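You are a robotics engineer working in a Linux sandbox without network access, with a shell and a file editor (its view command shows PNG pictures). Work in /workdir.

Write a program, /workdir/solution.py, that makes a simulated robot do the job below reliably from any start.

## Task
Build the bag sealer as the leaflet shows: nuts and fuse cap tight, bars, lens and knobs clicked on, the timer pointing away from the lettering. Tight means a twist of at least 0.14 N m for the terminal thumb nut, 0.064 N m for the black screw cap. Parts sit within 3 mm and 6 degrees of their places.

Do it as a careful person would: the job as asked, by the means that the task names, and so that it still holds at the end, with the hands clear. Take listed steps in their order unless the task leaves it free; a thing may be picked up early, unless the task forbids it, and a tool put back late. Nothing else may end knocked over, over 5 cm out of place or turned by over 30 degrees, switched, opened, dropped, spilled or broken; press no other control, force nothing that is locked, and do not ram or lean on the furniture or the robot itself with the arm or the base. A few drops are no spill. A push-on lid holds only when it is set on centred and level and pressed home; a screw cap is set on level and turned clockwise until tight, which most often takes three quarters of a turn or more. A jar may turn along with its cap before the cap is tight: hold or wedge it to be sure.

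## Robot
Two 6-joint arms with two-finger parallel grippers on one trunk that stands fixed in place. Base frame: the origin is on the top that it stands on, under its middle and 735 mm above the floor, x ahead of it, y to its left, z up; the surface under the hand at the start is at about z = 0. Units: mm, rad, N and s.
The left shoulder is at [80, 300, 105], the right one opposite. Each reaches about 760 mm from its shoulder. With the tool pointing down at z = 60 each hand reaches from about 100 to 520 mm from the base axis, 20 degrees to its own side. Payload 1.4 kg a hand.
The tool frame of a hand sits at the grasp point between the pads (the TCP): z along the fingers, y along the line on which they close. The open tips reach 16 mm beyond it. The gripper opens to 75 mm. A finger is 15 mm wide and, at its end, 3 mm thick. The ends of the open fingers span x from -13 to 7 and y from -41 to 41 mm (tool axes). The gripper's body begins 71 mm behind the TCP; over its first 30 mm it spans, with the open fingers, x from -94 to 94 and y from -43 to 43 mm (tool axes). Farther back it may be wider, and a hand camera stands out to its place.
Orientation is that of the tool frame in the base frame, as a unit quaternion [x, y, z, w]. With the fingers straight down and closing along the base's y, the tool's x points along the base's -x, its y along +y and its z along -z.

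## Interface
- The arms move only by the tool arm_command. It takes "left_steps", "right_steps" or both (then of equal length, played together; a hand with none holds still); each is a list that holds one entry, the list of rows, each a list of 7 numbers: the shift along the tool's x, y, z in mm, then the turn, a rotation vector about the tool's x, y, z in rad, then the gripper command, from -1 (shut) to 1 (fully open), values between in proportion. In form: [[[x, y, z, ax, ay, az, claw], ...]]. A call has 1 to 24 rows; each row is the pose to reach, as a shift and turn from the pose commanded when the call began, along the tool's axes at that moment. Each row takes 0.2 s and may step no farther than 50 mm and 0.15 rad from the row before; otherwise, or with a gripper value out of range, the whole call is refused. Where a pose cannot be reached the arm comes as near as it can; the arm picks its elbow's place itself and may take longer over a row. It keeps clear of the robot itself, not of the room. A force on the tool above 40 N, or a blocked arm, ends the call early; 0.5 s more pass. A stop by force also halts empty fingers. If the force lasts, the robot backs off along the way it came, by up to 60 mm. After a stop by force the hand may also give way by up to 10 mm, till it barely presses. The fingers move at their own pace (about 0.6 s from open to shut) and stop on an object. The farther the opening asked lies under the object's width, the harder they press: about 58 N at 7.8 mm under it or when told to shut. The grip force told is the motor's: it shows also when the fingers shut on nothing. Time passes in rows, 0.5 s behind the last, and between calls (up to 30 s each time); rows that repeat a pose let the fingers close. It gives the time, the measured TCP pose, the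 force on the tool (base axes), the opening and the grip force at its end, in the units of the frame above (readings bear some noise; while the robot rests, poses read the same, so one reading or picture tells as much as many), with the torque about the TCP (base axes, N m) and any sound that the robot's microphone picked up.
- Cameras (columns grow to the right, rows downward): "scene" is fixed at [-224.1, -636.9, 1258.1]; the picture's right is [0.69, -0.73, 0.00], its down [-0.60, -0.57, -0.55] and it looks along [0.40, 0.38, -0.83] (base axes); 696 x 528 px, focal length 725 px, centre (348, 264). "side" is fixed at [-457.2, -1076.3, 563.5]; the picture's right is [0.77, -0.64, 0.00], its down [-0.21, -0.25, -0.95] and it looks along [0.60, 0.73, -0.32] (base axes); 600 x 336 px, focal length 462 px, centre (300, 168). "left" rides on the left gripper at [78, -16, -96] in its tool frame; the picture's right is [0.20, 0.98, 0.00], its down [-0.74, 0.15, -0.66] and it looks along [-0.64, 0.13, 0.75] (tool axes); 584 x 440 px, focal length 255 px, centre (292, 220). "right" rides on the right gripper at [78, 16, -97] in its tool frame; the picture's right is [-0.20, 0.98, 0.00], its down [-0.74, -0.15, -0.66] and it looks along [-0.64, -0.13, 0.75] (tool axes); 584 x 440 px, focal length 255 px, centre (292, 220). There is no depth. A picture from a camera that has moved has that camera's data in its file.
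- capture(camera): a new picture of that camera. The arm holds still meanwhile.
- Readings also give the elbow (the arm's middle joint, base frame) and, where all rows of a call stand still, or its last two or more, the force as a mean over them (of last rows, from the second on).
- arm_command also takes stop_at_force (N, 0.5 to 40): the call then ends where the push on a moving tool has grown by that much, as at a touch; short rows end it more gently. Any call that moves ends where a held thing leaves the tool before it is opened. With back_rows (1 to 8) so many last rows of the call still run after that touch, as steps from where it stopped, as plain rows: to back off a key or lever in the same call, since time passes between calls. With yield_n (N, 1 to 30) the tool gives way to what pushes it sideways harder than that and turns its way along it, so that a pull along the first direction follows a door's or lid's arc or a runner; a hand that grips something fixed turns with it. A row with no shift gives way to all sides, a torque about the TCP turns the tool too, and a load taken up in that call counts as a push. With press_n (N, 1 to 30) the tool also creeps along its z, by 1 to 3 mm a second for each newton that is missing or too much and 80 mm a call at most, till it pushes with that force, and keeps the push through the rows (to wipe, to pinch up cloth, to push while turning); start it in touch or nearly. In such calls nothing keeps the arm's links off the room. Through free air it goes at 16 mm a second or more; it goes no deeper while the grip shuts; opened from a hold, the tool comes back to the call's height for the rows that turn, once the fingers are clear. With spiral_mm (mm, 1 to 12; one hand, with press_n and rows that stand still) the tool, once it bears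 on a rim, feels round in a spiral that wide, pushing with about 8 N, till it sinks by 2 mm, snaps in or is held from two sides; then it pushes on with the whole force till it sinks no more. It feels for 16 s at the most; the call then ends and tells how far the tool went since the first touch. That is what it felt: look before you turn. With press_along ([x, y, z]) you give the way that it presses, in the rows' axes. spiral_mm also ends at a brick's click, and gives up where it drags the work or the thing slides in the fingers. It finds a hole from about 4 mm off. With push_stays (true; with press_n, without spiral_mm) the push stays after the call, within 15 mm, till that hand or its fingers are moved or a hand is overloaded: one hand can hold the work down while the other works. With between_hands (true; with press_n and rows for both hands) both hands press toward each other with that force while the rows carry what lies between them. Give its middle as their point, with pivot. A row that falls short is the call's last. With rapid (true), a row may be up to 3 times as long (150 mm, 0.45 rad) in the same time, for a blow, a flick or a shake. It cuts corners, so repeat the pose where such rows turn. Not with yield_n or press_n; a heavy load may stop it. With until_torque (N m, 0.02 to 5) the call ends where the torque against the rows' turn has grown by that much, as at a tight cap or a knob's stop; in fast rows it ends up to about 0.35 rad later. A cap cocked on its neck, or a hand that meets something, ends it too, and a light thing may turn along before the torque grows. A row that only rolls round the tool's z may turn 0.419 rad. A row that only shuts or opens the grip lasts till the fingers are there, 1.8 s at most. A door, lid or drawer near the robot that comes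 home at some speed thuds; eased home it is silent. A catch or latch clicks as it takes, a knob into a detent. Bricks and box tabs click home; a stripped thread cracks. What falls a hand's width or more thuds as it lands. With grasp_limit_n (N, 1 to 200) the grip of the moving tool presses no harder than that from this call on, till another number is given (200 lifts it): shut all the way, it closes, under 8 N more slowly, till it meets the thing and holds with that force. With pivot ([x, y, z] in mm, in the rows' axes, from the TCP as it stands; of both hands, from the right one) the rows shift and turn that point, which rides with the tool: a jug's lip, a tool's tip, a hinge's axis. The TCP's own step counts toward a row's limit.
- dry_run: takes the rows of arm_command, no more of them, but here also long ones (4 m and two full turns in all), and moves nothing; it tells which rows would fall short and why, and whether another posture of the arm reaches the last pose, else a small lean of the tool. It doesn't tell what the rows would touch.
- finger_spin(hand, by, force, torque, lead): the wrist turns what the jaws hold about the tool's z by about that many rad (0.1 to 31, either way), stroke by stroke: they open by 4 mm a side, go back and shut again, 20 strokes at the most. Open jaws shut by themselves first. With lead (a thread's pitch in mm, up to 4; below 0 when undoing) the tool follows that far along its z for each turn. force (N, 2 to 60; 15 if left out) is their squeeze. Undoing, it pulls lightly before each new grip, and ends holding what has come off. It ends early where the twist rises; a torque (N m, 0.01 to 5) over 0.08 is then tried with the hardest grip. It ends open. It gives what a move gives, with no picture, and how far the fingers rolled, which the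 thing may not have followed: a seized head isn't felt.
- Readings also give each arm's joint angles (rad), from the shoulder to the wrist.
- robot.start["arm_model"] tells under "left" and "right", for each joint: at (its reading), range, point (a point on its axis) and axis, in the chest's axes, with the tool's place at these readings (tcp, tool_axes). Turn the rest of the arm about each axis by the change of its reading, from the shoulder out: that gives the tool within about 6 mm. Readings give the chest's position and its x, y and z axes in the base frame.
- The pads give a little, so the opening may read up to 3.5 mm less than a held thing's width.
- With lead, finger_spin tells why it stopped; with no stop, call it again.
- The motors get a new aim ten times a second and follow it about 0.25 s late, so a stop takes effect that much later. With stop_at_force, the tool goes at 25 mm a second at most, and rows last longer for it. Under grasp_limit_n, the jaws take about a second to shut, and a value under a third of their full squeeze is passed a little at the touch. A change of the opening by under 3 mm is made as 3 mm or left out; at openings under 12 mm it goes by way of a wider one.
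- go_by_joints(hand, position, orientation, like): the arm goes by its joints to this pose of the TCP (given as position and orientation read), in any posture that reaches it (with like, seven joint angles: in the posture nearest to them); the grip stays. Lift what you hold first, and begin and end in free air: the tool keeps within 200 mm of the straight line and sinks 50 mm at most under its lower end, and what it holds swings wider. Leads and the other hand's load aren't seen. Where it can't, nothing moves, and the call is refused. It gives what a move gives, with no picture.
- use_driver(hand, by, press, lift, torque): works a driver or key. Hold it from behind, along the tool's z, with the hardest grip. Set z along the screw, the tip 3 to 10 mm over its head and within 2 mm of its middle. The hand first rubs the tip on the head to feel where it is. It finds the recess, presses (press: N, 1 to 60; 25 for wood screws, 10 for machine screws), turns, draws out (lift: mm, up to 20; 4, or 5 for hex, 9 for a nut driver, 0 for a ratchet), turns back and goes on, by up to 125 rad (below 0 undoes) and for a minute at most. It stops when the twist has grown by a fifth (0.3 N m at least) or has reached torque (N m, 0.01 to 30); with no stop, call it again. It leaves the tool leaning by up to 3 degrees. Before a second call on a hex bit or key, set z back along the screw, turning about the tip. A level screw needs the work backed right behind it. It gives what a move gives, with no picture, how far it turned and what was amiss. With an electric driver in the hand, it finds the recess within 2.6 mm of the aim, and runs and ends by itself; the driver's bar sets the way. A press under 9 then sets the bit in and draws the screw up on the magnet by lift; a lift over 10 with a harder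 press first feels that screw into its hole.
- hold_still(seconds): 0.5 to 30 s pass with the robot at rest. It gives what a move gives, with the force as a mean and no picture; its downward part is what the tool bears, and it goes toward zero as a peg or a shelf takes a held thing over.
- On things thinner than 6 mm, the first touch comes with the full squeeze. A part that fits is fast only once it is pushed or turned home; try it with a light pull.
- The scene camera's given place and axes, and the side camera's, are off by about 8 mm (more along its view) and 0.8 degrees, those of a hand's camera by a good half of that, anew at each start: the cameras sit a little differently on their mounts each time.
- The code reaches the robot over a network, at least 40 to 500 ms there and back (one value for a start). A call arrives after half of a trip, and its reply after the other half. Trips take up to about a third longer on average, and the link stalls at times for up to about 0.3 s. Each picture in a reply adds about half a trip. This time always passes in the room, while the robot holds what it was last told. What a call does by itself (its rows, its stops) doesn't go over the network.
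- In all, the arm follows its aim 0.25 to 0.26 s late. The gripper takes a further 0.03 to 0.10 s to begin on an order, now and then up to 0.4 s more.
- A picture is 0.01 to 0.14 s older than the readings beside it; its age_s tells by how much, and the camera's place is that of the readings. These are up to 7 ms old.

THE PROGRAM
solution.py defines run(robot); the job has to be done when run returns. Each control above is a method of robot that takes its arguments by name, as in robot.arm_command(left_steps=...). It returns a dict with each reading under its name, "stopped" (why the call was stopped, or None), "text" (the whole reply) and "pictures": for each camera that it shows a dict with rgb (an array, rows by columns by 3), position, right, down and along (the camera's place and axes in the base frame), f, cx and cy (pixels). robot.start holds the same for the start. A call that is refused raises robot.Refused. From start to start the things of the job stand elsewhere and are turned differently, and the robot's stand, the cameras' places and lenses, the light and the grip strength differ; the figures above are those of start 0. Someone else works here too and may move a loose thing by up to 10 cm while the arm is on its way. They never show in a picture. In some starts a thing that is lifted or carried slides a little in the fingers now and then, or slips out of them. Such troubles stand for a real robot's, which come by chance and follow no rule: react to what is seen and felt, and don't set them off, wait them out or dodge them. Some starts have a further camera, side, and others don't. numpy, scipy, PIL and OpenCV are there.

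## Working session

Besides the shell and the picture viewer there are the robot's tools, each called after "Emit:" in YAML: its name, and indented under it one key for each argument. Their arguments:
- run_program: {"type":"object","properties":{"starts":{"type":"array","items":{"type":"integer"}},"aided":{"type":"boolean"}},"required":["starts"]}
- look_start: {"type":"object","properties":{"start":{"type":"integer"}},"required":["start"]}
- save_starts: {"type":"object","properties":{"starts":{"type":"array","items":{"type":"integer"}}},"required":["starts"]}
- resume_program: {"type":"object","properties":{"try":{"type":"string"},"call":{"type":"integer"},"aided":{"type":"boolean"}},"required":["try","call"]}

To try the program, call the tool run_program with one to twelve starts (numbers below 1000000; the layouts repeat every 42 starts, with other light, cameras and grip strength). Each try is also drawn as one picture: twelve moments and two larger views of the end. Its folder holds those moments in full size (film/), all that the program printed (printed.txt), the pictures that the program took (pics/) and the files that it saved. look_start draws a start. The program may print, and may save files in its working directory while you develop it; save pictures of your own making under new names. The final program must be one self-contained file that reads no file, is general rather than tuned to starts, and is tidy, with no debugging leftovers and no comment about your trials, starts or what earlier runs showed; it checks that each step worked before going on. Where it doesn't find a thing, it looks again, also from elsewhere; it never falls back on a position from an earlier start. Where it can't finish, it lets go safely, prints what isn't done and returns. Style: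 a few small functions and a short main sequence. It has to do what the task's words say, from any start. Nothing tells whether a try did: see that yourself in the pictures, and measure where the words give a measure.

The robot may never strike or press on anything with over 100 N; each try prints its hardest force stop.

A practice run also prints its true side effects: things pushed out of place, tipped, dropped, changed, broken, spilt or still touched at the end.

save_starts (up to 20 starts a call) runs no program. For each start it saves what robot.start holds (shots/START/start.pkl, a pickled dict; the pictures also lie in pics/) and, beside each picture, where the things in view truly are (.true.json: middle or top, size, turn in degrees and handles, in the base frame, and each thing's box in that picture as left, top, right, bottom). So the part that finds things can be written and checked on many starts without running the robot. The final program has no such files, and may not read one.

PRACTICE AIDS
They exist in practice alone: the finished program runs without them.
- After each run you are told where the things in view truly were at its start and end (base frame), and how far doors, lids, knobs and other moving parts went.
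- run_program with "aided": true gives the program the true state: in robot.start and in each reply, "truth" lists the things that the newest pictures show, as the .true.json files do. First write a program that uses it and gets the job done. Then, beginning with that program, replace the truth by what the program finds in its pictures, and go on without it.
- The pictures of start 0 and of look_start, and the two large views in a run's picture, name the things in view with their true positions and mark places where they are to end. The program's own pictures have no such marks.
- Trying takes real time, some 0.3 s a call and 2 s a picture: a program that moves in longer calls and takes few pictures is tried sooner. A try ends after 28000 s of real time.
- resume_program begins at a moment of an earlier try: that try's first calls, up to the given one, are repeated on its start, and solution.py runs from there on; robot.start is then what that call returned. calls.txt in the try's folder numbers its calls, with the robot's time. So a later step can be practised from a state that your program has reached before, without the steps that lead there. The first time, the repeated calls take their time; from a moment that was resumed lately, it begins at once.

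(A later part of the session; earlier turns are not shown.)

```bash
cd /workdir && cat src/c_see.py src/d_models.py src/x_log.py src/x_truth.py; cat tmp/sv.py; cat ov.sh lg.sh
```

```text
# ---------------------------------------------------------------- colours

TABLE = np.array([130.0, 106.0, 80.0])
# darkest tone, lightest tone and tolerance, under a light that shows the table top as TABLE
TONES = np.array([
    [50, 40, 28, 200, 168, 130, 7],
    [22, 40, 42, 100, 172, 184, 9],
    [8, 8, 8, 80, 78, 76, 7],
    [25, 24, 22, 255, 252, 248, 16],
    [26, 17, 3, 245, 190, 65, 13],
    [65, 61, 55, 265, 255, 238, 8],
    [22, 28, 38, 100, 122, 150, 7],
    [65, 66, 65, 215, 220, 220, 7],
    [27, 18, 8, 210, 150, 88, 7],
    [60, 33, 15, 255, 172, 102, 12],
    [28, 13, 1, 240, 138, 28, 12],
    [22, 3, 2, 215, 62, 52, 12],
    [55, 50, 42, 245, 230, 204, 7]], np.float32)
WOOD, TEAL, BLACK, STEEL, BRASS, WHITE, BLUE, GREY, TAN, COPPER, ORANGE, RED, CREAM = range(len(TONES))


def mismatch(rgb, colour):
    """How far pixels are from a colour, in units of its tolerance."""
    tone = TONES[colour]
    span, rest = tone[..., 3:6] - tone[..., :3], rgb - tone[..., :3]
    share = np.clip((rest * span).sum(-1) / (span * span).sum(-1), 0, 1)
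    return norm(rest - share[..., None] * span, axis=-1) / tone[..., 6] * 160 / (rgb.max(-1) + 40)


def likeness(rgb, colour):
    return 1 / (1 + (mismatch(rgb, colour) / 1.6) ** 4)


def table_tone(rgb):
    """The colour of the wood in a picture, if it shows enough of it."""
    pixels = rgb[::4, ::4].reshape(-1, 3).astype(float)
    red, green, blue = np.log(pixels + 12).T
    wood = (abs(red - green - 0.24) < 0.14) & (abs(blue - green + 0.32) < 0.18)
    return [np.median(pixels[wood], 0)] if wood.mean() > 0.1 else []


# ---------------------------------------------------------------- fitting shapes to pictures

class View:
    """A picture, the pose of its camera, and the things that stand before the lens."""

    def __init__(self, picture, gain, T, near=()):
        self.rgb = cv2.GaussianBlur(picture["rgb"].astype(np.float32), (0, 0), 0.6) * gain.astype(np.float32)
        self.f, self.centre = picture["f"], np.array([picture["cx"], picture["cy"]]) - 0.5
        self.size = np.array(self.rgb.shape[1::-1]) * [1, 0.76]
        self.T, self.near = T, list(near)

    def pixels(self, points):
        """The pixels of points in the base frame, and whether the picture takes them in."""
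        C = place(inv(self.T), points)
        uv = self.f * C[..., :2] / np.maximum(C[..., 2:], 5.0) + self.centre
        return uv, (C[..., 2] > 20) & (uv > 3).all(-1) & (uv < self.size - 4).all(-1)

    def colours(self, uv):
        uv = uv.astype(np.float32)
        return cv2.remap(self.rgb, uv[..., 0], uv[..., 1], cv2.INTER_LINEAR, borderMode=cv2.BORDER_REPLICATE)

    def cast(self, things, points):
        """What the camera sees toward each point: how many mm beyond it, and in which colour."""
        eye = self.T[:3, 3]
        first, colour = np.full(len(points), np.inf), np.full(len(points), WOOD)
        for shape, T in things + [(shape, self.T @ U) for shape, U in self.near]:
            share, solid = shape.cast(place(inv(T), eye), place(inv(T), points))
            colour = np.where(share < first, shape.colours[solid], colour)
            first = np.minimum(first, share)
        return (first - 1) * norm(points - eye, axis=1), colour


def outline(view, shape, T, count):
    """Points on the edges that face the camera, but for those of broad faces seen at a graze, which act as mirrors."""
    eye = inv(T)[:3] @ view.T[:, 3]
    a, b = shape.points[shape.ends.T]
    facing = ((eye - a)[:, None] * shape.normals).sum(2) > 0
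    edge = np.flatnonzero((facing[:, 0] != facing[:, 1]) | (facing.all(1) & shape.crease))
    a, b = a[edge], b[edge]
    sight = (a + b) / 2 - eye
    length = view.f * norm(np.cross(b - a, sight), axis=1) / (sight * sight).sum(1)
    total = np.cumsum(length)
    spacing = max(1.5, total[-1] / count)
    marks = np.arange(spacing / 2, total[-1], spacing)
    k = np.searchsorted(total, marks)
    edge, points = edge[k], a[k] + (b - a)[k] * ((total[k] - marks) / length[k])[:, None]
    slant = (unit(eye - points)[:, None] * shape.normals[edge]).sum(2)
    shown = view.pixels(place(T, points))[1] & ~(shape.broad[edge] & (slant > 0) & (slant < 0.2)).any(1)
    return edge[shown], place(T, points[shown])


class Edges:
    """The visible edge points of a shape, and where across each the picture shows an edge of that kind."""

    def __init__(self, view, shape, T, others, reach, count):
        edge, points = outline(view, shape, T, count)
        sight = points - view.T[:3, 3]
        along = np.diff(shape.points[shape.ends[edge]], axis=1)[:, 0] @ T[:3, :3].T
        out = unit(np.cross(along, sight))
        out *= np.where((out * (shape.normals[edge].sum(1) @ T[:3, :3].T)).sum(1) < 0, -1, 1)[:, None]
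        pixel = sight @ view.T[:3, 2:3] / view.f
        things = [(shape, T), *others]
        clear = view.cast(things, points)[0] > -0.7
        beyond, behind = view.cast(things, points + 1.5 * pixel * out)
        keep = clear & (beyond > -8)
        self.edge, self.points, pixel, out = edge[keep], points[keep], pixel[keep], out[keep]
        self.offset = self.weight = np.zeros((0, 1))
        across = out @ view.T[:3, :2]
        self.slope = out / pixel / norm(across, axis=1, keepdims=True)
        if len(out):
            self.search(view, unit(across), shape.colours[shape.owner[self.edge]], behind[keep], reach)

    def search(self, view, across, inside, outside, reach):
        steps = np.arange(-reach - 2, reach + 2.1, 0.5)
        line = view.pixels(self.points)[0][:, None] + steps[:, None] * across[:, None]
        aside = (across[:, ::-1] * [1, -1])[:, None]
        rgb = sum(view.colours(line + k * aside) for k in (-0.8, 0, 0.8)) / 3
        change = norm(rgb[:, 2:] - rgb[:, :-2], axis=2)[:, 2:-2]
        before, here, after = change[:, :-2], change[:, 1:-1], change[:, 2:]
        offset = steps[4:-4] + 0.25 * (before - after) / np.minimum(before - 2 * here + after, -1e-6)
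        strength = np.clip(here / (rgb[:, 4:-4].mean(2) + 25) / 0.12, 0, 1) ** 1.5 * ((here >= before) & (here > after))
        mirror = (inside == STEEL) & (outside != STEEL)
        wrong = mismatch(rgb, np.where(mirror, outside, inside)[:, None])
        inner, outer = wrong[:, :-8], wrong[:, 8:]
        inner, outer = np.where(mirror[:, None], (outer, inner), (inner, outer))
        border = np.clip(1.6 * (outer - inner) / (outer + 1), 0, 1)
        crease = 0.5 / (1 + (np.maximum(inner, outer) / 2.5) ** 4)
        weight = strength * np.where((inside == outside)[:, None], crease, np.maximum(border, 0.2 * crease))
        best = np.argsort(-weight + 1e-3 * abs(steps[4:-4]), axis=1)[:, :8]
        self.offset, self.weight = np.take_along_axis(offset, best, 1), np.take_along_axis(weight, best, 1)

    def pull(self, shift, blur):
        """Where each point should lie, given its present shift in pixels, and how sure that is."""
        weight = self.weight * np.exp(-0.5 * (np.clip((self.offset - shift[:, None]) / blur, -9, 9)) ** 2)
        total = weight.sum(1)
        return (weight * self.offset).sum(1) / (total + 1e-12), total / (total + 0.2)


@dataclass
class Sight:
    """A shape in a picture. H tells how the numbers sought move it; it may also be off by slack."""
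    view: View
    shape: Shape
    T: np.ndarray
    others: list
    H: np.ndarray
    slack: np.ndarray


@dataclass
class Fit:
    """The step found and the share of edge points that bear it out: for all sights together, and for each."""
    step: np.ndarray
    support: float
    steps: np.ndarray = None
    supports: list = None
    T: np.ndarray = None


def align(sights, cov, count=500, blur=20.0, mean=None):
    """The step of the numbers sought that lays the shapes' edges on those of the pictures, from coarse to fine."""
    mean = np.zeros(len(cov)) if mean is None else mean
    steps, eye = np.zeros((len(sights), 6)), np.eye(6)
    blur = np.clip(max(image_doubt(s.shape, s.T, s.H @ cov @ s.H.T + s.slack, s.view) for s in sights), 1.0, blur)
    while True:
        poses = [moved(s.T, step) for s, step in zip(sights, steps)]
        edges = [Edges(s.view, s.shape, T, s.others, int(2.5 * blur) + 1, count) for s, T in zip(sights, poses)]
        slopes = [np.c_[e.slope @ s.T[:3, :3], np.cross(e.points - T[:3, 3], e.slope) @ s.T[:3, :3]]
                  for s, e, T in zip(sights, edges, poses)]
        start, last = steps.copy(), blur < 1.5
        for blur in np.geomspace(blur, max(0.8, blur / 2.5), 7):
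            terms, sure = [], []
            for s, e, J, step, base in zip(sights, edges, slopes, steps, start):
                target, weight = e.pull(J @ (step - base), blur)
                sure.append(weight)
                weighted = J.T * weight / max(1.0, blur) ** 2
                terms.append(np.linalg.solve(eye + weighted @ J @ s.slack, weighted @ np.c_[J, target + J @ base]))
            common = np.linalg.solve(np.eye(len(cov)) + cov @ sum(s.H.T @ t[:, :6] @ s.H for s, t in zip(sights, terms)),
                                     mean + cov @ sum(s.H.T @ t[:, 6] for s, t in zip(sights, terms)))
            steps = np.array([s.H @ common + s.slack @ (t[:, 6] - t[:, :6] @ s.H @ common) for s, t in zip(sights, terms)])
        if last:
            support = lambda weights: weights.sum() / (len(weights) + 5)
            return Fit(common, support(np.concatenate(sure)), steps, [support(weights) for weights in sure])


def fit(shape, T, cov, views, others=(), slack=(0, 0), count=500):
    """The pose near T at which the pictures show a shape; each camera may be off by slack (mm, degrees)."""
    found = align([Sight(view, shape, T, others, np.eye(6), doubt(*slack, inv(T) @ view.T)) for view in views], cov, count)
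    found.T = moved(T, found.step)
    return found


def image_doubt(shape, T, cov, view):
    """By about how many pixels a pose's doubt moves the shape in a picture."""
    points = shape.points[view.pixels(place(T, shape.points))[1]][::7]
    if not len(points):
        return 0.0
    values, vectors = np.linalg.eigh(cov)
    roots = (vectors * np.sqrt(np.abs(values))).T
    here = view.pixels(place(T, points))[0]
    shifts = np.array([view.pixels(place(moved(T, root), points))[0] - here for root in roots])
    return np.sqrt(np.median((shifts ** 2).sum((0, 2))) / 2)


# ---------------------------------------------------------------- the gripper and the things of the job

def fingers(gap, grow=0.0):
    """Two wedges, from sections: z, back x, offset of the pad, thickness."""
    sections = [(15.8 + grow, -4.5, 0, 2.6), (10.5, -9.7, 0, 3.9), (-8.5, -25.4, 0.65, 5.9), (-53, -68, 4.9, 20.1), (-61.5, -76, 5.15, 20.2)]
    shape = Shape([Solid([(x, side * (gap / 2 + y), z) for z, back, pad, thick in sections[k:k + 2]
                          for x, y in ((6 + grow, pad - grow), (6 + grow, pad + thick + grow),
                                       (back - grow, 0.77 * pad - grow), (back - grow, pad + 0.7 * thick + grow))], BLACK)
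                   for side in (-1, 1) for k in range(4)])
    z = shape.points[shape.ends, 2]
    shape.crease &= (abs(z[:, 0] - z[:, 1]) > 1) | (z.max(1) < -61)
    return shape


DECK = 62.0
SEAL, HINGE = at(68, 12, DECK), at(-150, 12, DECK + 30)
SPRING_PEG, HOLDER, LAMP, DIAL = at(-48, 12, DECK), at(-40, -37, DECK), at(12, -40, DECK), at(-98, -33, DECK)
SOCKET = at(-65, -80)


def body_shape():
    """The sealer's body: x runs from the hinge to the seal, and the lettering faces -y."""
    solids = [box((-175, 175), (-54.85, 54.85), (3.1, DECK), TEAL, 4.1),
              lathe([(4.7, 0), (4.7, 14.2), (3.6, 17.7)], STEEL, SPRING_PEG),
              rod(10.9, 0, 5.2, BLACK, HOLDER), rod(7, 5.2, 19.2, BLACK, HOLDER),
              lathe([(4.4, 0), (4.4, 6), (3, 8.8)], CREAM, LAMP),
              rod(6, 0, 1.8, STEEL, DIAL), lathe([(2.85, 1.8), (2.85, 10.2), (2, 12.6)], STEEL, DIAL, 12)]
    for k in range(8):
        half = 1.0 if k else 1.6
        solids.append(box((16.1, 20.8), (-half, half), (0, 0.3), WHITE, frame=DIAL @ turn(Z, 90 - k * 270 / 7)))
    cheek = [(13.7 * np.cos(a), 13.7 * np.sin(a)) for a in np.linspace(0, np.pi, 11)] + [(-13.7, -30), (13.7, -30)]
    saddle = [(0, -30), (0, -17.1), (9.8, -7.1), (16.9, -7.1), (16.9, -30)]
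    for half in (np.eye(4), turn(Z, 180)):
        seal, hinge = SEAL @ half, HINGE @ half
        solids += [box((-50, 50), (16.1, 26.5), (0, 1.4), STEEL, frame=seal),
                   box((65.55, 68.45), (-10.3, 10.3), (0, 6.4), STEEL, frame=seal),
                   rod(6.9, 0, 15.7, BRASS, seal @ at(82)), rod(2.3, 15.7, 32.2, BRASS, seal @ at(82)),
                   Solid(place(hinge, [(x, y, z) for x, z in cheek for y in (13.75, 19.55)]), TEAL),
                   Solid(place(hinge, [(x, y, z) for x, z in saddle for y in (-13.6, 13.6)]), TEAL)]
        for side in (-1, 1):
            solids += [box((55.8, 65.55), (7.75 * side, 10.3 * side), (0, 6.4), STEEL, frame=seal),
                       lathe([(2.05, 1.4), (2.05, 9.3), (1.2, 11.2)], STEEL, seal @ at(36 * side, 18.8), 12)]
    return Shape(solids)


def tray_outline(colour):
    """Only the outline of a tray, since its rim shows several lines close together."""
    shape = Shape([box((-105, 105), (-120, 120), (0, 10.3), colour, 1.2)])
    shape.crease[:] = False
    return shape


def tray_shape(colour):
    solids = [box((-104, 104), (-119, 119), (1, 6), colour)]
    for k in (-1, 1):
        solids += [box((-105, 105), (116 * k, 120 * k), (0, 10.3), colour), box((101 * k, 105 * k), (-120, 120), (0, 10.3), colour)]
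    if colour == BLUE:
        solids += [box((x - 3, x + 3), (17, 47), (6, 15), BLUE) for x in (-50, 50)]
        solids += [rod(radius, 6, top, BLUE, at(x, -75)) for x, radius, top in ((-60, 1.7, 11), (0, 1.7, 11), (60, 4, 18))]
    else:
        solids += [box((50, 70), (y - 2, y + 2), (6, 15), GREY) for y in (-9, 16)] + [rod(8, 6, 14, GREY, SOCKET)]
    return Shape(solids)


def hole(radius, z, colour, frame=np.eye(4)):
    """The mouth of a hole, as a flat spot on a face."""
    return lathe([(radius, z - 0.15), (radius, z + 0.15)], colour, frame, 14)


LEAFLET = Shape([box((0, 1.5), (-212, 212), (1, 300), WHITE, frame=turn(Y, 27.5))])
REST = Shape([box((15, 215), (-25, 25), (-26, -7), TAN)])
SIDES, ACROSS = (-1, 1), turn(X, 90)
SHAPES = {name: Shape(solids) for name, solids in {
    "insulator": [box((-64.9, 64.9), (-6.9, 6.9), (0.2, 15.9), WHITE)],
    "strip": [box((-75, 75), (-3.05, 3.05), (0.5, 1.1), STEEL), *(rod(7.7, 0.2, 3.6, COPPER, at(82 * k)) for k in SIDES),
              *(hole(3.65, 3.6, STEEL, at(82 * k)) for k in SIDES)],
    "nut": [rod(6, 0, 4.5, BRASS), rod(10.35, 4.5, 14, BRASS), hole(3.5, 14, BRASS)],
    "cover": [box((-54.1, 54.1), (-9.55, 9.55), (0.7, 19.6), TAN),
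              *(box((-54.1, 54.1), (9.55 * k, 15.2 * k), (0.3, 0.9), TAN) for k in SIDES)],
    "bar": [box((-50, 50), (-7.8, 7.8), (0, 8), STEEL), box((-12.7, 12.7), (-4.7, 4.7), (6.5, 30), BLACK, 1.5),
            *(hole(3, 8, STEEL, at(36 * k)) for k in SIDES)],
    "spring": [rod(8.4, 0.5, 40.5, STEEL)],
    "fuse": [rod(2.9, 0, 6, STEEL), rod(2.85, 6, 26, CREAM), rod(2.9, 26, 32, STEEL)],
    "timer": [lathe([(13.85, 0), (13.85, 16.4), (12.45, 18)], CREAM), hole(4, 0, CREAM)],
    "lens": [lathe([(7.75, 0), (7.75, 10), (7.3, 12.5), (5.4, 15), (2, 16.4)], ORANGE), hole(5, 0, ORANGE)],
    "cap": [lathe([(11.55, 0.1), (11.55, 26.2), (10.75, 29.8)], BLACK)],
    "lever": [box((5, 289.8), (-12.7, 12.7), (-5.9, 10.5), TEAL, 1.2), rod(12.1, -12.6, 12.6, TEAL, ACROSS),
              box((-39, -9), (-12.65, 12.65), (-2.2, 16.5), STEEL, 1.2),
              lathe([(4.8, 10.5), (4.8, 19.6), (4, 22.5)], STEEL, at(262), 12)],
    "pin": [rod(8.7, 0, 17.9, RED), lathe([(2.7, 0), (2.7, -43.5), (1.4, -45.9)], STEEL, sides=12)],
    "knob": [rod(9, 0, 17, BLACK), lathe([(14, 17), (19.45, 21.3), (19.45, 29.8), (17.05, 34)], BLACK)]}.items()}
import pickle,time,re,traceback
LOG=open('log.txt','w')
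np.set_printoptions(suppress=True,linewidth=200,precision=1)
def log(*a): print(*a,file=LOG,flush=True)
DEG=np.r_[1,1,1,57.3,57.3,57.3]
SNAPS=[0]
def snap(view,items,name):
    SNAPS[0]+=1
    pickle.dump(dict(rgb=cv2.imencode('.jpg',np.clip(view.rgb,0,255).astype(np.uint8)[...,::-1],[1,95])[1],T=view.T,items=[([k for k,s in SHAPES.items() if s is sh] or ['body'])[0:1]+[T] for sh,T in items],gap=view.arm.gap,mount=view.arm.mount),open('s%03d_%s.pkl'%(SNAPS[0],name),'wb'))
def sound(arm):
    return ' | '.join(l for l in arm.reply['text'].split('\n') if l and not re.match(r'(t:|stops so far|left_|right_|chest|(left|right) joints allow)',l))
def heard(arm):
    if sound(arm) and arm.reply['t']>0: log('      >>',sound(arm)[:200],[k for k in arm.reply if not re.match(r'(t$|left|right|chest|stopped|text|pictures|truth)',k)])
def state(arm,seat,tag):
    D=inv(seat)@arm.held
    log(tag,D[:3,3],'tilt %.1f'%angle(D[:3,2],Z),'' if len(arm.load.symmetries)>2 else 'yaw %.1f'%np.degrees(np.arctan2(D[1,0],D[0,0])),'F',np.array(arm.reply[arm.side+'_wrist_force'])@seat[:3,:3],'gap',arm.gap)
def truth_log(cell,arm,part): pass
CREEP=open('creep.txt','w')
def crept(arm,start,change):
    print(arm.side,arm.load.name if arm.load else '-',*('%.4f'%v for v in np.r_[start,change,arm.chain.solve(arm.read)[0][0]-start-change,arm.lead(start+change,np.ones(6))]),file=CREEP,flush=True)
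NAMES={'insulator':'white insulator bar','strip':'heating strip','nut':'terminal thumb nut','cover':'brown non-stick cover','bar':'clamp bar','spring':'return spring','fuse':'fuse','timer':'white timer knob','lens':'orange lamp lens','cap':'black screw cap','lever':'sealer arm','pin':'red hinge pin','knob':'black push knob'}
def guess(part,t,sign=1):
    C=at(*t['centre'])@turn(Z,t['yaw'])
    R=turn(X,90) if part.name=='pin' else turn(X,sign*t['tilt'])
    return C@R@pose(-part.middle)
TRUTH={}
def watch(robot):
    cap=robot.capture
    def take(T):
        for t in T: TRUTH[(t['name'],round(t['centre'][0]/8),round(t['centre'][1]/8))]=t
    robot.truth=[]; take(robot.start.get('truth',[]))
    def capture(**k):
        r=cap(**k); take(r.get('truth',[])); robot.truth=r.get('truth',[]); return r
    robot.capture=capture
def from_truth(cell):
    get=lambda n:[t for t in TRUTH.values() if t['name']==n]; flat=lambda t:at(*t['centre'][:2])@turn(Z,t['yaw'])
    find_furniture(cell); seen={}; SH=cell.body.T@inv(flat(get('sealer body')[0])); SH=at(*(cell.body.T-flat(get('sealer body')[0]))[:3,3])
    for p in cell.parts:
        k=seen[p.name]=seen.get(p.name,-1)+1; t=get(NAMES[p.name])[k]; best=None
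        G=[guess(p,t)]
        if t['tilt']>2 or p.name=='pin':
            C=at(*t['centre']); G=[C@turn(Z,y)@turn(X,90 if p.name=='pin' else t['tilt'])@pose(-p.middle) for y in (np.arange(0,360,30) if p.round else t['yaw']+np.array([0,180]))]
        for T in G:
            T=SH@T
            V=sorted([v for v in cell.views if v.pixels(T[:3,3])[1] and v.cast(cell.scenery(),place(T,p.middle[None]))[0][0]>-1],key=lambda v:norm(v.T[:3,3]-T[:3,3]))[:5]
            F=fit(p.shape,T,doubt(3,12 if len(G)>2 else 1,pose(p.middle)),V,cell.scenery(),slack=(.5,.15),count=200)
            if best is None or F.support>best.support: best=F
        p.T=best.T; p.steady=t['tilt']<2; p.T=laid_flat(cell,p,p.T) if p.steady and p.name!='fuse' else p.T
        if p.name=='lever': cell.rest.T=p.T
        if p.name=='cap': settle_down(cell,p,facing(cell.views,p.T@pose(p.middle),cell.scenery(p),6))
        log(p.name,'%.2f'%best.support,place(p.T,p.middle),t['centre'],'tilt %.0f'%angle(p.T[:3,2],Z),t['tilt'])
def true_of(robot,part,B):
    L=[t for t in robot.truth if t['name']==NAMES[part.name]]; b=[t for t in robot.truth if t['name']=='sealer body']
    B0=B
    if b: B=at(*b[0]['centre'][:2])@turn(Z,b[0]['yaw'])
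    want=place(B@inv(B0)@part.goal,part.middle)
    if not L: return None
    t=min(L,key=lambda t:norm(t['centre']-want)); return (t['centre']-want)@B[:3,:3],t['tilt'],(t['yaw']-np.degrees(np.arctan2(B[1,0],B[0,0]))+180)%360-180
def truth_log(cell,arm,part):
    arm.robot.capture(camera=arm.side); LAST[0]=r=true_of(arm.robot,part,cell.body.T); log('  TRUE',part.name,r)
LAST=[None]
def dev_report(cell):
    T=list(TRUTH.values()); TRUTH.clear()
    pickle.dump(dict(views=[(cv2.imencode('.jpg',np.clip(v.rgb*.8,0,255).astype(np.uint8)[...,::-1],[1,96,cv2.IMWRITE_JPEG_SAMPLING_FACTOR,cv2.IMWRITE_JPEG_SAMPLING_FACTOR_444])[1],v.T,v.arm.mount,v.arm.side) for v in cell.views],
        body=cell.body.T,trays=[t.T for t in cell.trays],leaflet=cell.obstacles[-1].T,rest=cell.rest.T,parts=[(p.done,p.T) for p in cell.parts],truth=T,
        arms=[(a.flaws,a.mount) for a in cell.arms]),open('survey%d.pkl'%cell.surveys,'wb'))
    for p in cell.parts:
        L=[t for t in T if t['name']==NAMES[p.name]]
        if p.done or not L: continue
        if p.T is None: log('RES',p.name,'NOT FOUND',[t['centre'] for t in L]); continue
        m=place(p.T,p.middle); t=min(L,key=lambda t:norm(t['centre']-m)); log('RES',p.name,m,m-t['centre'],'tilt %.0f/%d'%(angle(p.T[:3,2],Z),t['tilt']),p.steady)
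"""load a survey dump as a Cell"""
import sys,os; sys.path.insert(0,'/workdir'); sys.path.insert(0,'/workdir/tmp')
from dev import *
import time,types
os.makedirs('/tmp/scratch',exist_ok=True); _d=os.getcwd(); os.chdir('/tmp/scratch')
G=load('a_geom','b_kin','c_see','d_models','e_cal','f_arm','g_plan','h_cell','i_find','j_move','k_main','x_log','x_truth','x_dev'); os.chdir(_d)
globals().update(G); M=sys.modules['dev_a_geom']
def verbose(on=True): M.log=print if on else (lambda *a:None)
verbose(False)
def survey(run,s,n=1):
    D=pickle.load(open(f'/workdir/runs/{run}_start{s}/survey{n}.pkl','rb'))
    robot=types.SimpleNamespace(start=pickle.load(open(f'/workdir/shots/{s%42}/start.pkl','rb')))
    c=Cell(robot)
    for a,(fl,m) in zip(c.arms,D['arms']): a.flaws,a.mount=fl,m
    for j,T,m,side in D['views']:
        rgb=cv2.imdecode(j,1)[...,::-1]; v=View(dict(rgb=rgb,f=254.9,cx=292,cy=220),np.ones(3),T,[(fingers(75,.7),inv(m))]); v.rgb=rgb.astype(np.float32)/.8; v.arm=c.arms[side=='right']; c.views.append(v)
    c.body.T=D['body']; c.rest.T=D['rest']
    for t,T in zip(c.trays,D['trays']): t.T=T
    c.obstacles.append(Thing('leaflet',LEAFLET,D['leaflet']))
    for p,(done,T) in zip(c.parts,D['parts']): p.done,p.T=done,T
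    c.truth=D['truth']; c.P={p.name:p for p in c.parts}
    return c
#!/bin/bash
# overview of a run: time per part and troubles
r=$1; shift
for d in $(ls -d runs/${r}_start* | sort -V); do s=${d##*start}; if [ $# -gt 0 ] && ! [[ " $* " == *" $s "* ]]; then continue; fi
echo "#$s: $(grep -E '^==|TROUBLE|^end|NOT FOUND|SLID|^  lined|^plan' $d/log.txt | awk '/^==/{printf " |%s@%d",$2,$4; next} /^end/{printf " |END@%d cpu%d",$3,$5; next} /TROUBLE/{$1=""; gsub(/ the /," "); printf " !%s!",substr($0,1,44); next} /NOT FOUND/{printf " ?%s",$2; next} /SLID/{printf "~"; next} /lined/{printf "."; next} /^plan/{printf " %s",substr($3,1,1)}')"; done
#!/bin/bash
# lg.sh run start from-pattern nlines [exclude]
grep -v ">> stops so far: [0-9]* \[" /workdir/runs/$1_start$2/log.txt | sed -n "/$3/,\$p" | grep -vE "${5:-XXXX}" | sed -E 's/array|np.float64//g; s/ +/ /g; s/\[ /[/g; s/-0\. /0 /g; s/\. / /g' | head -${4:-40} | cut -c1-170
```

```bash
cd /workdir && cat src/a_geom.py | sed -n 1,90p; cat tmp/ed.py; ./ov.sh 025
```

```text
"""Builds the bag sealer with two soft arms, guided by the hand cameras."""
import contextlib
import copy
import functools
import itertools
from dataclasses import dataclass

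import cv2
import numpy as np
from scipy.linalg import block_diag
from scipy.spatial import ConvexHull, KDTree
from scipy.spatial.transform import Rotation

# ---------------------------------------------------------------- poses (4 x 4, mm)

X, Y, Z = np.eye(3)
rad = np.radians
norm = np.linalg.norm
inv = np.linalg.inv


def unit(v):
    return v / np.maximum(norm(v, axis=-1, keepdims=True), 1e-9)


def pose(shift=(0, 0, 0), turn=(0, 0, 0)):
    """A pose from a shift and a rotation vector, or many from many."""
    shift, turn = np.broadcast_arrays(shift, np.asarray(turn, float))
    T = np.zeros(shift.shape[:-1] + (4, 4))
    T[..., :3, :3] = Rotation.from_rotvec(turn.reshape(-1, 3).copy()).as_matrix().reshape(turn.shape + (3,))
    T[..., :3, 3], T[..., 3, 3] = shift, 1
    return T


def at(x=0.0, y=0.0, z=0.0):
    return pose(np.stack(np.broadcast_arrays(x, y, z), -1))


def turn(axis, degrees):
    return pose(turn=np.multiply.outer(rad(degrees), axis))


def place(T, points):
    """Points moved by a pose, or by each of many poses."""
    shift = T[:3, 3] if T.ndim == 2 else T[..., None, :3, 3]
    return np.asarray(points, float) @ T[..., :3, :3].swapaxes(-1, -2) + shift


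def twist(T):
    """Shift and rotation vector of a pose: the reverse of pose()."""
    return np.r_[T[:3, 3], Rotation.from_matrix(T[:3, :3]).as_rotvec()]


def moved(T, step):
    return T @ pose(step[..., :3], step[..., 3:])


def adjoint(T):
    """Takes a twist from the frame T to the frame that T is given in."""
    R = T[..., :3, :3]
    return np.block([[R, np.cross(T[..., :3, 3:], R, axis=-2)], [np.zeros_like(R), R]])


def doubt(mm, degrees, frame=np.eye(4)):
    """Covariance of a pose that may be shifted along and turned about the axes of a frame."""
    root = adjoint(frame) * np.r_[np.ones(3) * mm, np.ones(3) * rad(degrees)]
    return root @ root.T


def angle(u, v):
    return np.degrees(np.arccos(np.clip(unit(u) @ unit(v), -1, 1)))


# ---------------------------------------------------------------- shapes made of convex solids

class Solid:
    """The convex hull of some points, in one of the colours."""

    def __init__(self, points, colour):
        self.points, self.colour = np.asarray(points, float), colour
        hull = ConvexHull(self.points)
        face, corner = np.nonzero(hull.neighbors > np.arange(len(hull.neighbors))[:, None])
        normals = np.stack([hull.equations[face, :3], hull.equations[hull.neighbors[face, corner], :3]], 1)
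        ends = np.stack([hull.simplices[face, (corner + k) % 3] for k in (1, 2)], 1)
        bent = (normals[:, 0] * normals[:, 1]).sum(1) < 0.99999
        self.ends, self.normals = ends[bent], normals[bent]
        self.planes = np.unique(hull.equations.round(5), axis=0)
        a, b = self.points[self.ends.T]
        offsets = self.points - a[:, None]
        in_face = abs(self.normals @ offsets.swapaxes(1, 2)) < 0.01
def sub(f,a,b,n=1):
    f='/workdir/src/'+f+'.py'; s=open(f).read(); assert a in s,(f,a); open(f,'w').write(s.replace(a,b,n))
def cut(f,a,b,new):
    """replace from marker a up to (not including) marker b"""
    f='/workdir/src/'+f+'.py'; s=open(f).read(); i=s.index(a); j=s.index(b,i+1) if b else len(s); open(f,'w').write(s[:i]+new+s[j:])
#0:  |insulator@0 ?nut l..~~. |strip@304 l. |nut@400 l. |nut@704 ?nut ! nut is not to be seen! l. |cover@1234 l.. |bar@1319 r. |bar@1441 r. |spring@1485 l. |fuse@1547 r. |timer@1646 r. |lens@1748 r. |cap@1806 r r. ! right arm was stopped: stopped in row 21 (r! ! right arm was stopped: stopped in row 21 (r! ! right arm was stopped: stopped in row 20 (r! ! right arm was stopped: stopped in row 17 (r! ! right arm was stopped: stopped in row 20 (r! ! right arm was stopped: stopped in row 20 (r! ! right arm was stopped: stopped in row 20 (r! ! right arm was stopped: stopped in row 21 (r! ! right arm was stopped: stopped in row 20 (r! ! right arm was stopped: stopped in row 24 (r! |END@3176 cpu378
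#2:  |insulator@0 ?bar l. |strip@204 l. |nut@318 l. |nut@628 l. |cover@923 l. |bar@1013 r. |bar@1078 ?bar ! bar is not to be seen! ?bar ! bar is not to be seen! ?bar ! bar is not to be seen! ?bar ! bar is not to be seen! ?bar ! bar is not to be seen! ?bar ! bar is not to be seen! ?bar ! bar is not to be seen! ?bar ! bar is not to be seen! ?bar ! bar is not to be seen! ?bar ! bar is not to be seen! r r ! bar is not where it was! |END@2330 cpu360
#3:  |insulator@0 ?bar l. |strip@167 l. |nut@216 l ! nut is not where it was! ?bar l. |nut@687 l. ! nut does not come tight! ! nut does not come tight! |cover@1241 l. |bar@1351 r~. |bar@1433 r l ! bar is not where it was! r. |spring@1631 l. |fuse@1685 l. |timer@1754 l. |lens@1796 r. |cap@1846 r l. |lever@2075 l.~..~... ! lever does not go in! l...~.~~.. ! lever does not go in! l ! fingers did not get round lever! l~...~~... ! lever does not go in! l. |pin@4480 r. |knob@4611 r. |END@4705 cpu382
#4:  |insulator@0 l. |strip@174 l. |nut@225 l. |nut@527 l. |cover@815 l. |bar@900 r. |bar@961 r. |spring@1029 l. |fuse@1070 r. |timer@1135 r. |lens@1192 r~. |cap@1244 r r. ! left arm was stopped: stopped in row 24 (le! ! left arm was stopped: stopped in row 22 (le! ! left arm was stopped: stopped in row 22 (le! ! left arm was stopped: stopped in row 24 (le! ! left arm was stopped: stopped in row 22 (le! ! left arm was stopped: stopped in row 22 (le! ! left arm was stopped: stopped in row 24 (le! ! left arm was stopped: stopped in row 24 (le! ! left arm was stopped: stopped in row 24 (le! ! left arm was stopped: stopped in row 24 (le! |END@2577 cpu297
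#5:  |insulator@0 l. |strip@213 l. |nut@285 l. |nut@587 l. |cover@897 l. |bar@1012 r. |bar@1145 r. |spring@1237 r ! right arm was stopped: out of reach! r ! right arm was stopped: out of reach! r ! right arm was stopped: out of reach! r ! right arm was stopped: out of reach! r ! right arm was stopped: out of reach! r ! right arm was stopped: out of reach! r ! right arm was stopped: out of reach! r ! right arm was stopped: out of reach! r ! right arm was stopped: out of reach! r ! right arm was stopped: out of reach! r ! right arm was stopped: out of reach! r ! right arm was stopped: out of reach! |END@2865 cpu397
#6:  |insulator@0 l....~~.. ! insulator does not go in! l....~~.. ! insulator does not go in! l... |strip@992 l. |nut@1058 l. |nut@1328 l. ! nut does not come tight! |cover@1672 l. |bar@1775 r~~. |bar@1891 r. |spring@1939 l~... |fuse@2090 r. |timer@2218 r. |lens@2287 r. |cap@2366 r.. |lever@2555 l.. |pin@2734 r~. |knob@2841 r. |END@2929 cpu233
#7:  |insulator@0 l. |strip@184 l. |nut@246 l.~ |nut@563 l. |cover@860 l. |bar@914 r. |bar@1090 r ! fingers did not shut on bar alone! r l. |spring@1384 l ! fingers did not get round spring! l...~... ! spring does not go in! l..... |fuse@2161 r. l. |timer@2267 r. |lens@2341 r. |cap@2403 r l r l. |lever@2706 l l..~~..~. ! left arm was stopped: out of reach! l ! no hand can get lever to its place! ?lever ! lever is not to be seen! ?lever ! lever is not to be seen! ?lever ! lever is not to be seen! ?lever ! lever is not to be seen! ?lever ! lever is not to be seen! ?lever ! lever is not to be seen! ?lever ! lever is not to be seen! ?lever ! lever is not to be seen! ?lever ! lever is not to be seen! |END@4626 cpu549
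#8:  |insulator@0 l. |strip@181 l. |nut@269 l. |nut@530 l. |cover@799 l..~. |bar@919 r. |bar@1032 r. |spring@1152 l. |fuse@1222 r~. |timer@1268 r. |lens@1352 r. |cap@1446 r r. l. |lever@1795 l.~~... r.~ |pin@2221 r. |knob@2341 r. |END@2405 cpu204
#9:  |insulator@0 l. |strip@187 l. |nut@253 l. |nut@560 l. ! right arm was stopped: stopped in row 15 (r! ! right arm was stopped: stopped in row 15 (r! ! right arm was stopped: stopped in row 15 (r! ! right arm was stopped: stopped in row 15 (r! ! right arm was stopped: stopped in row 16 (r! ! right arm was stopped: stopped in row 16 (r! ! right arm was stopped: stopped in row 20 (r! ! right arm was stopped: stopped in row 16 (r! |cover@2029 l. |bar@2143 r ! right arm was stopped: stopped in row 4 (ri! ?bar ! bar is not to be seen! ?bar ! bar is not to be seen! ?bar ! bar is not to be seen! ?bar ! bar is not to be seen! ?timer l ! no hand can get bar to its place! l ! no hand can get bar to its place! l ! no hand can get bar to its place! l ! no hand can get bar to its place! l ! no hand can get bar to its place! l ! no hand can get bar to its place! l ! no hand can get bar to its place! |END@3475 cpu465
#10:  |insulator@0 l. |strip@172 l. |nut@241 l. |nut@539 l. |cover@838 l. |bar@907 r. |bar@1011 r r r. |spring@1180 l. |fuse@1252 r. |timer@1299 r. |lens@1358 r r r r. |cap@1547 r. ! left arm was stopped: stopped in row 23 (le! ! left arm was stopped: stopped in row 19 (le! ! left arm was stopped: stopped in row 24 (le! ! left arm was stopped: stopped in row 19 (le! ! left arm was stopped: stopped in row 24 (le! ! left arm was stopped: stopped in row 24 (le! ! left arm was stopped: stopped in row 24 (le! ! left arm was stopped: stopped in row 24 (le! |lever@2717 l...... ! lever does not go in! l...~..~~. ! lever does not go in!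 r. |pin@4109 r. |knob@4174 r.. |END@4270 cpu356
```

```bash
cd /workdir && ./lg.sh 025 0 "== cap" 200 "see h|locate|settled|measure|miss|slid|still|RES|down|calibr|tray|body|leaflet|bore" | sed -n 8,45p; echo; ./lg.sh 025 6 "== nut" 200 "see h|locate|settled|measure|miss|slid|still|RES|down|calibr|tray|body|leaflet|bore" | grep -E "stroke|inspect|TROUBLE|==|TRUE" | head -50
```

```text
 entered [0.5 0.1 24.5] tilt 1.9 F [0.9 2.4 0.6] gap 21.8
 looked [0.2 -0.1 6 ] tilt 0.7 F [0.9 1.3 2.1] gap 21.8
 TRUE cap (([0.1, -0.4, 3.8]), 0, (-51.0))
 relaxed [0.2 -0.1 6 ] tilt 0.7 F [0.9 1.3 2.1] gap 21.8
 TRUE cap (([0.1, -0.4, 3.8]), 0, (-51.0))
 inspect 0.76 0.76 [0.5 -0.7 6 0.4 0.1 0.1] [0.5 -0.5 6 0.8 0.1 0.2]
 TRUE cap (([0.1, -0.4, 3.8]), 0, (-51.0))
stroke right 180.0 lean 15
 stroke 35 gap 22.0 34.1 torque [-0.1, 0.21, 0.12] F [-0.8, -5.2, 1.0] lag [8.3 30.9 -17.2 11.5 23.7 50.5] t 2008.0
 stroke 35 gap 21.8 33.3 torque [0.01, 0.12, 0.09] F [-2.8, -5.7, 0.2] lag [7.2 24.3 -9.6 5.4 20.5 49 ] t 2024.3
 stroke 35 gap 21.8 33.9 torque [0.08, 0.07, 0.11] F [-2.1, -5.0, 0.8] lag [6.9 27.6 -20.4 14.9 24 44.7] t 2038.7
 stroke 35 gap 22.0 34.7 torque [0.05, 0.06, 0.08] F [-2.0, -6.4, 0.3] lag [7.8 23.2 -17.8 9.8 20.3 28.9] t 2053.3
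stroke right 180.0 lean 15
stroke right 180.0 lean 15
 stroke 35 gap 22.0 33.5 torque [0.26, 0.11, 0.56] F [-2.6, -6.9, 1.2] lag [2.4 22 -0.7 -6 43.8 88.3] t 2305.2
stroke right 180.0 lean 15
 stroke 35 gap 18.7 31.7 torque [0.07, 0.11, 0.12] F [0.3, -6.1, 0.5] lag [11.5 24.2 -7.7 13.7 -42.7 26.1] t 2439.0
stroke right 180.0 lean 15
stroke right 180.0 lean 15
stroke right 180.0 lean 15
stroke right 180.0 lean 15
stroke right 180.0 lean 15
stroke right 180.0 lean 15
end t 3176.8 cpu 378.373311643

== nut t 1058.4 cpu 165
 TRUE nut (([0.2, 0.2, 5.6]), 0, (25.0))
 TRUE nut (([0.2, 0.2, 5.6]), 0, (25.0))
 inspect 0.49 0.47 [-0.7 -0.1 5.8 -0.2 0.3 0 ] [-1.4 -0.2 6.3 -0.1 1.1 0.4]
 TRUE nut (([0.2, 0.2, 5.6]), 0, (25.0))
stroke left 180.0 lean 0
 stroke 50 gap 19.7 50.9 torque [-0.2, -0.12, 0.08] F [4.2, -2.9, 2.5] lag [9.5 -15.2 11.7 -1.3 -0.4 -46.4] t 1120.7
 stroke 50 gap 19.7 51.1 torque [-0.16, -0.13, 0.08] F [4.8, -2.6, 2.0] lag [8.5 -15.7 9.6 1 -0.3 -47.4] t 1138.7
 stroke 50 gap 19.7 51.2 torque [-0.08, -0.16, 0.11] F [3.5, -3.8, 2.7] lag [6.8 -22.9 16.5 -2.8 -0.3 -51.8] t 1153.6
 stroke 50 gap 19.7 51.0 torque [-0.2, -0.02, 0.07] F [3.6, -2.9, 2.7] lag [9 -16.5 15.2 -4.1 1.6 -48 ] t 1168.3
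 stroke 50 gap 19.7 51.2 torque [-0.16, -0.18, 0.11] F [3.3, -2.9, 1.5] lag [8.3 -19.3 15.9 -5.6 -2.4 -50.3] t 1183.1
 stroke 50 gap 19.7 50.8 torque [-0.12, 0.02, 0.09] F [4.9, -3.1, 2.8] lag [8.4 -16.5 20 -8.8 1.6 -44.5] t 1201.1
 stroke 50 gap 19.7 51.5 torque [-0.1, -0.12, 0.09] F [3.7, -2.9, 0.6] lag [8.8 -18.8 10 1.3 1.5 -46.9] t 1217.5
 stroke 50 gap 19.4 50.9 torque [-0.18, -0.09, 0.1] F [3.9, -3.0, 3.4] lag [7.4 -20.2 19.2 -6.2 -0.1 -51.2] t 1232.2
 stroke 50 gap 19.7 51.0 torque [-0.18, -0.1, 0.1] F [4.2, -2.8, 3.3] lag [7.9 -16.3 14.3 -3.5 -0.3 -47.9] t 1247.0
 stroke 50 gap 19.7 51.2 torque [-0.14, -0.05, 0.09] F [4.8, -3.1, 2.8] lag [8.4 -18.3 15.4 -4.5 1.7 -47.3] t 1261.7
 stroke 50 gap 19.4 50.8 torque [-0.15, -0.07, 0.11] F [4.7, -3.9, 2.8] lag [7.1 -18.2 15 -0.1 3.6 -51.4] t 1279.8
 stroke 50 gap 19.7 50.8 torque [-0.01, -0.07, 0.1] F [4.4, -4.3, 2.4] lag [6.3 -21.1 15 -3.3 -0.4 -45.1] t 1294.5
 stroke 50 gap 19.7 51.0 torque [-0.04, 0.11, 0.47] F [5.3, -4.5, 3.1] lag [12.5 -15 13.4 4.5 5 -84.4] t 1310.9
 stroke 50 gap 19.7 50.6 torque [0.02, 0.12, 0.46] F [4.6, -5.9, 2.3] lag [9.8 -13.8 9.2 10 2.8 -85.8] t 1325.6
 inspect 0.62 0.62 [0 0.1 -0.2 1.6 1 0 ] [-0.5 1.2 0.8 4 1.9 -0.2]
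 TRUE nut (([0.2, 0.2, 0.6]), 0, (-17.0))
== nut t 1328.8 cpu 170
 TRUE nut (([0.3, 1.4, 5.6]), 0, (-50.0))
 TRUE nut (([0.3, 1.4, 5.6]), 0, (-50.0))
 inspect 0.67 0.65 [-0.8 -0.1 5.5 -0.5 0.3 -0.1] [-0.4 -0.1 5.2 -1.2 0.2 0.2]
 TRUE nut (([0.3, 1.4, 5.6]), 0, (-50.0))
stroke right 180.0 lean 7
 stroke 50 gap 19.4 50.7 torque [0.44, 0.2, 0.35] F [-1.4, -3.0, 2.3] lag [-0.6 18.2 0.5 28.3 37.9 71.4] t 1412.3
 stroke 50 gap 19.4 50.9 torque [0.53, 0.26, 0.28] F [-0.4, -2.4, 3.0] lag [-2.2 18.8 -1.3 28.3 41.4 61.2] t 1430.6
 inspect 0.31 0.60 [0.8 -0.1 0.4 0.5 0.2 0 ] [-0.8 -0.8 4.7 -2.8 2.5 -1 ]
 TRUE nut (([0.3, 1.4, 4.6]), 0, (-33.0))
TROUBLE the nut does not come tight
stroke right 180.0 lean 7
 stroke 50 gap 19.7 51.7 torque [0.48, -0.01, 0.19] F [-2.9, -3.6, 2.5] lag [2 26.6 -8.1 29.1 29 57.8] t 1563.7
 stroke 50 gap 20.1 51.0 torque [0.46, 0.17, 0.2] F [-1.3, -4.3, 3.9] lag [0.7 24.8 -5.7 27.6 30.8 60.6] t 1593.3
 stroke 50 gap 19.4 50.9 torque [0.05, 0.62, 0.75] F [-2.9, -1.8, 0.8] lag [-13.6 16.1 -10.3 13.8 61.1 110.8] t 1623.1
 stroke 50 gap 19.7 50.8 torque [0.34, 0.17, 0.16] F [-2.2, -3.9, 2.7] lag [0 23.2 -3 25.8 24.8 59.8] t 1639.5
 stroke 50 gap 19.4 51.2 torque [0.0, 0.57, 0.75] F [-3.0, -1.4, -0.3] lag [-14.3 14.4 -7.7 10 61 108.1] t 1668.9
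 inspect 0.59 0.61 [1.4 0 0.5 -0.6 -0.1 -0.1] [0 -0.8 2.1 -3.1 0.4 0 ]
 TRUE nut (([-0.7, 1.4, 2.6]), 0, (-147.0))
== cover t 1672.0 cpu 193
 TRUE cover (([-0.8, 0.8, 0.1]), 0, (-180.0))
 TRUE cover (([-0.8, 0.8, 0.1]), 0, (-180.0))
 inspect 0.67 0.71 [0 0.2 0.1 1.3 0.1 0.1] [0.8 -0.6 -0.9 -2.9 -0.2 -1 ]
 TRUE cover (([-0.8, 0.8, 0.1]), 0, (-180.0))
== bar t 1775.0 cpu 197
 TRUE bar (([-0.4, 1 , 3.6]), 3, (0.0))
 TRUE bar (([-0.4, 1 , 0.6]), 0, (0.0))
== bar t 1891.0 cpu 201
```

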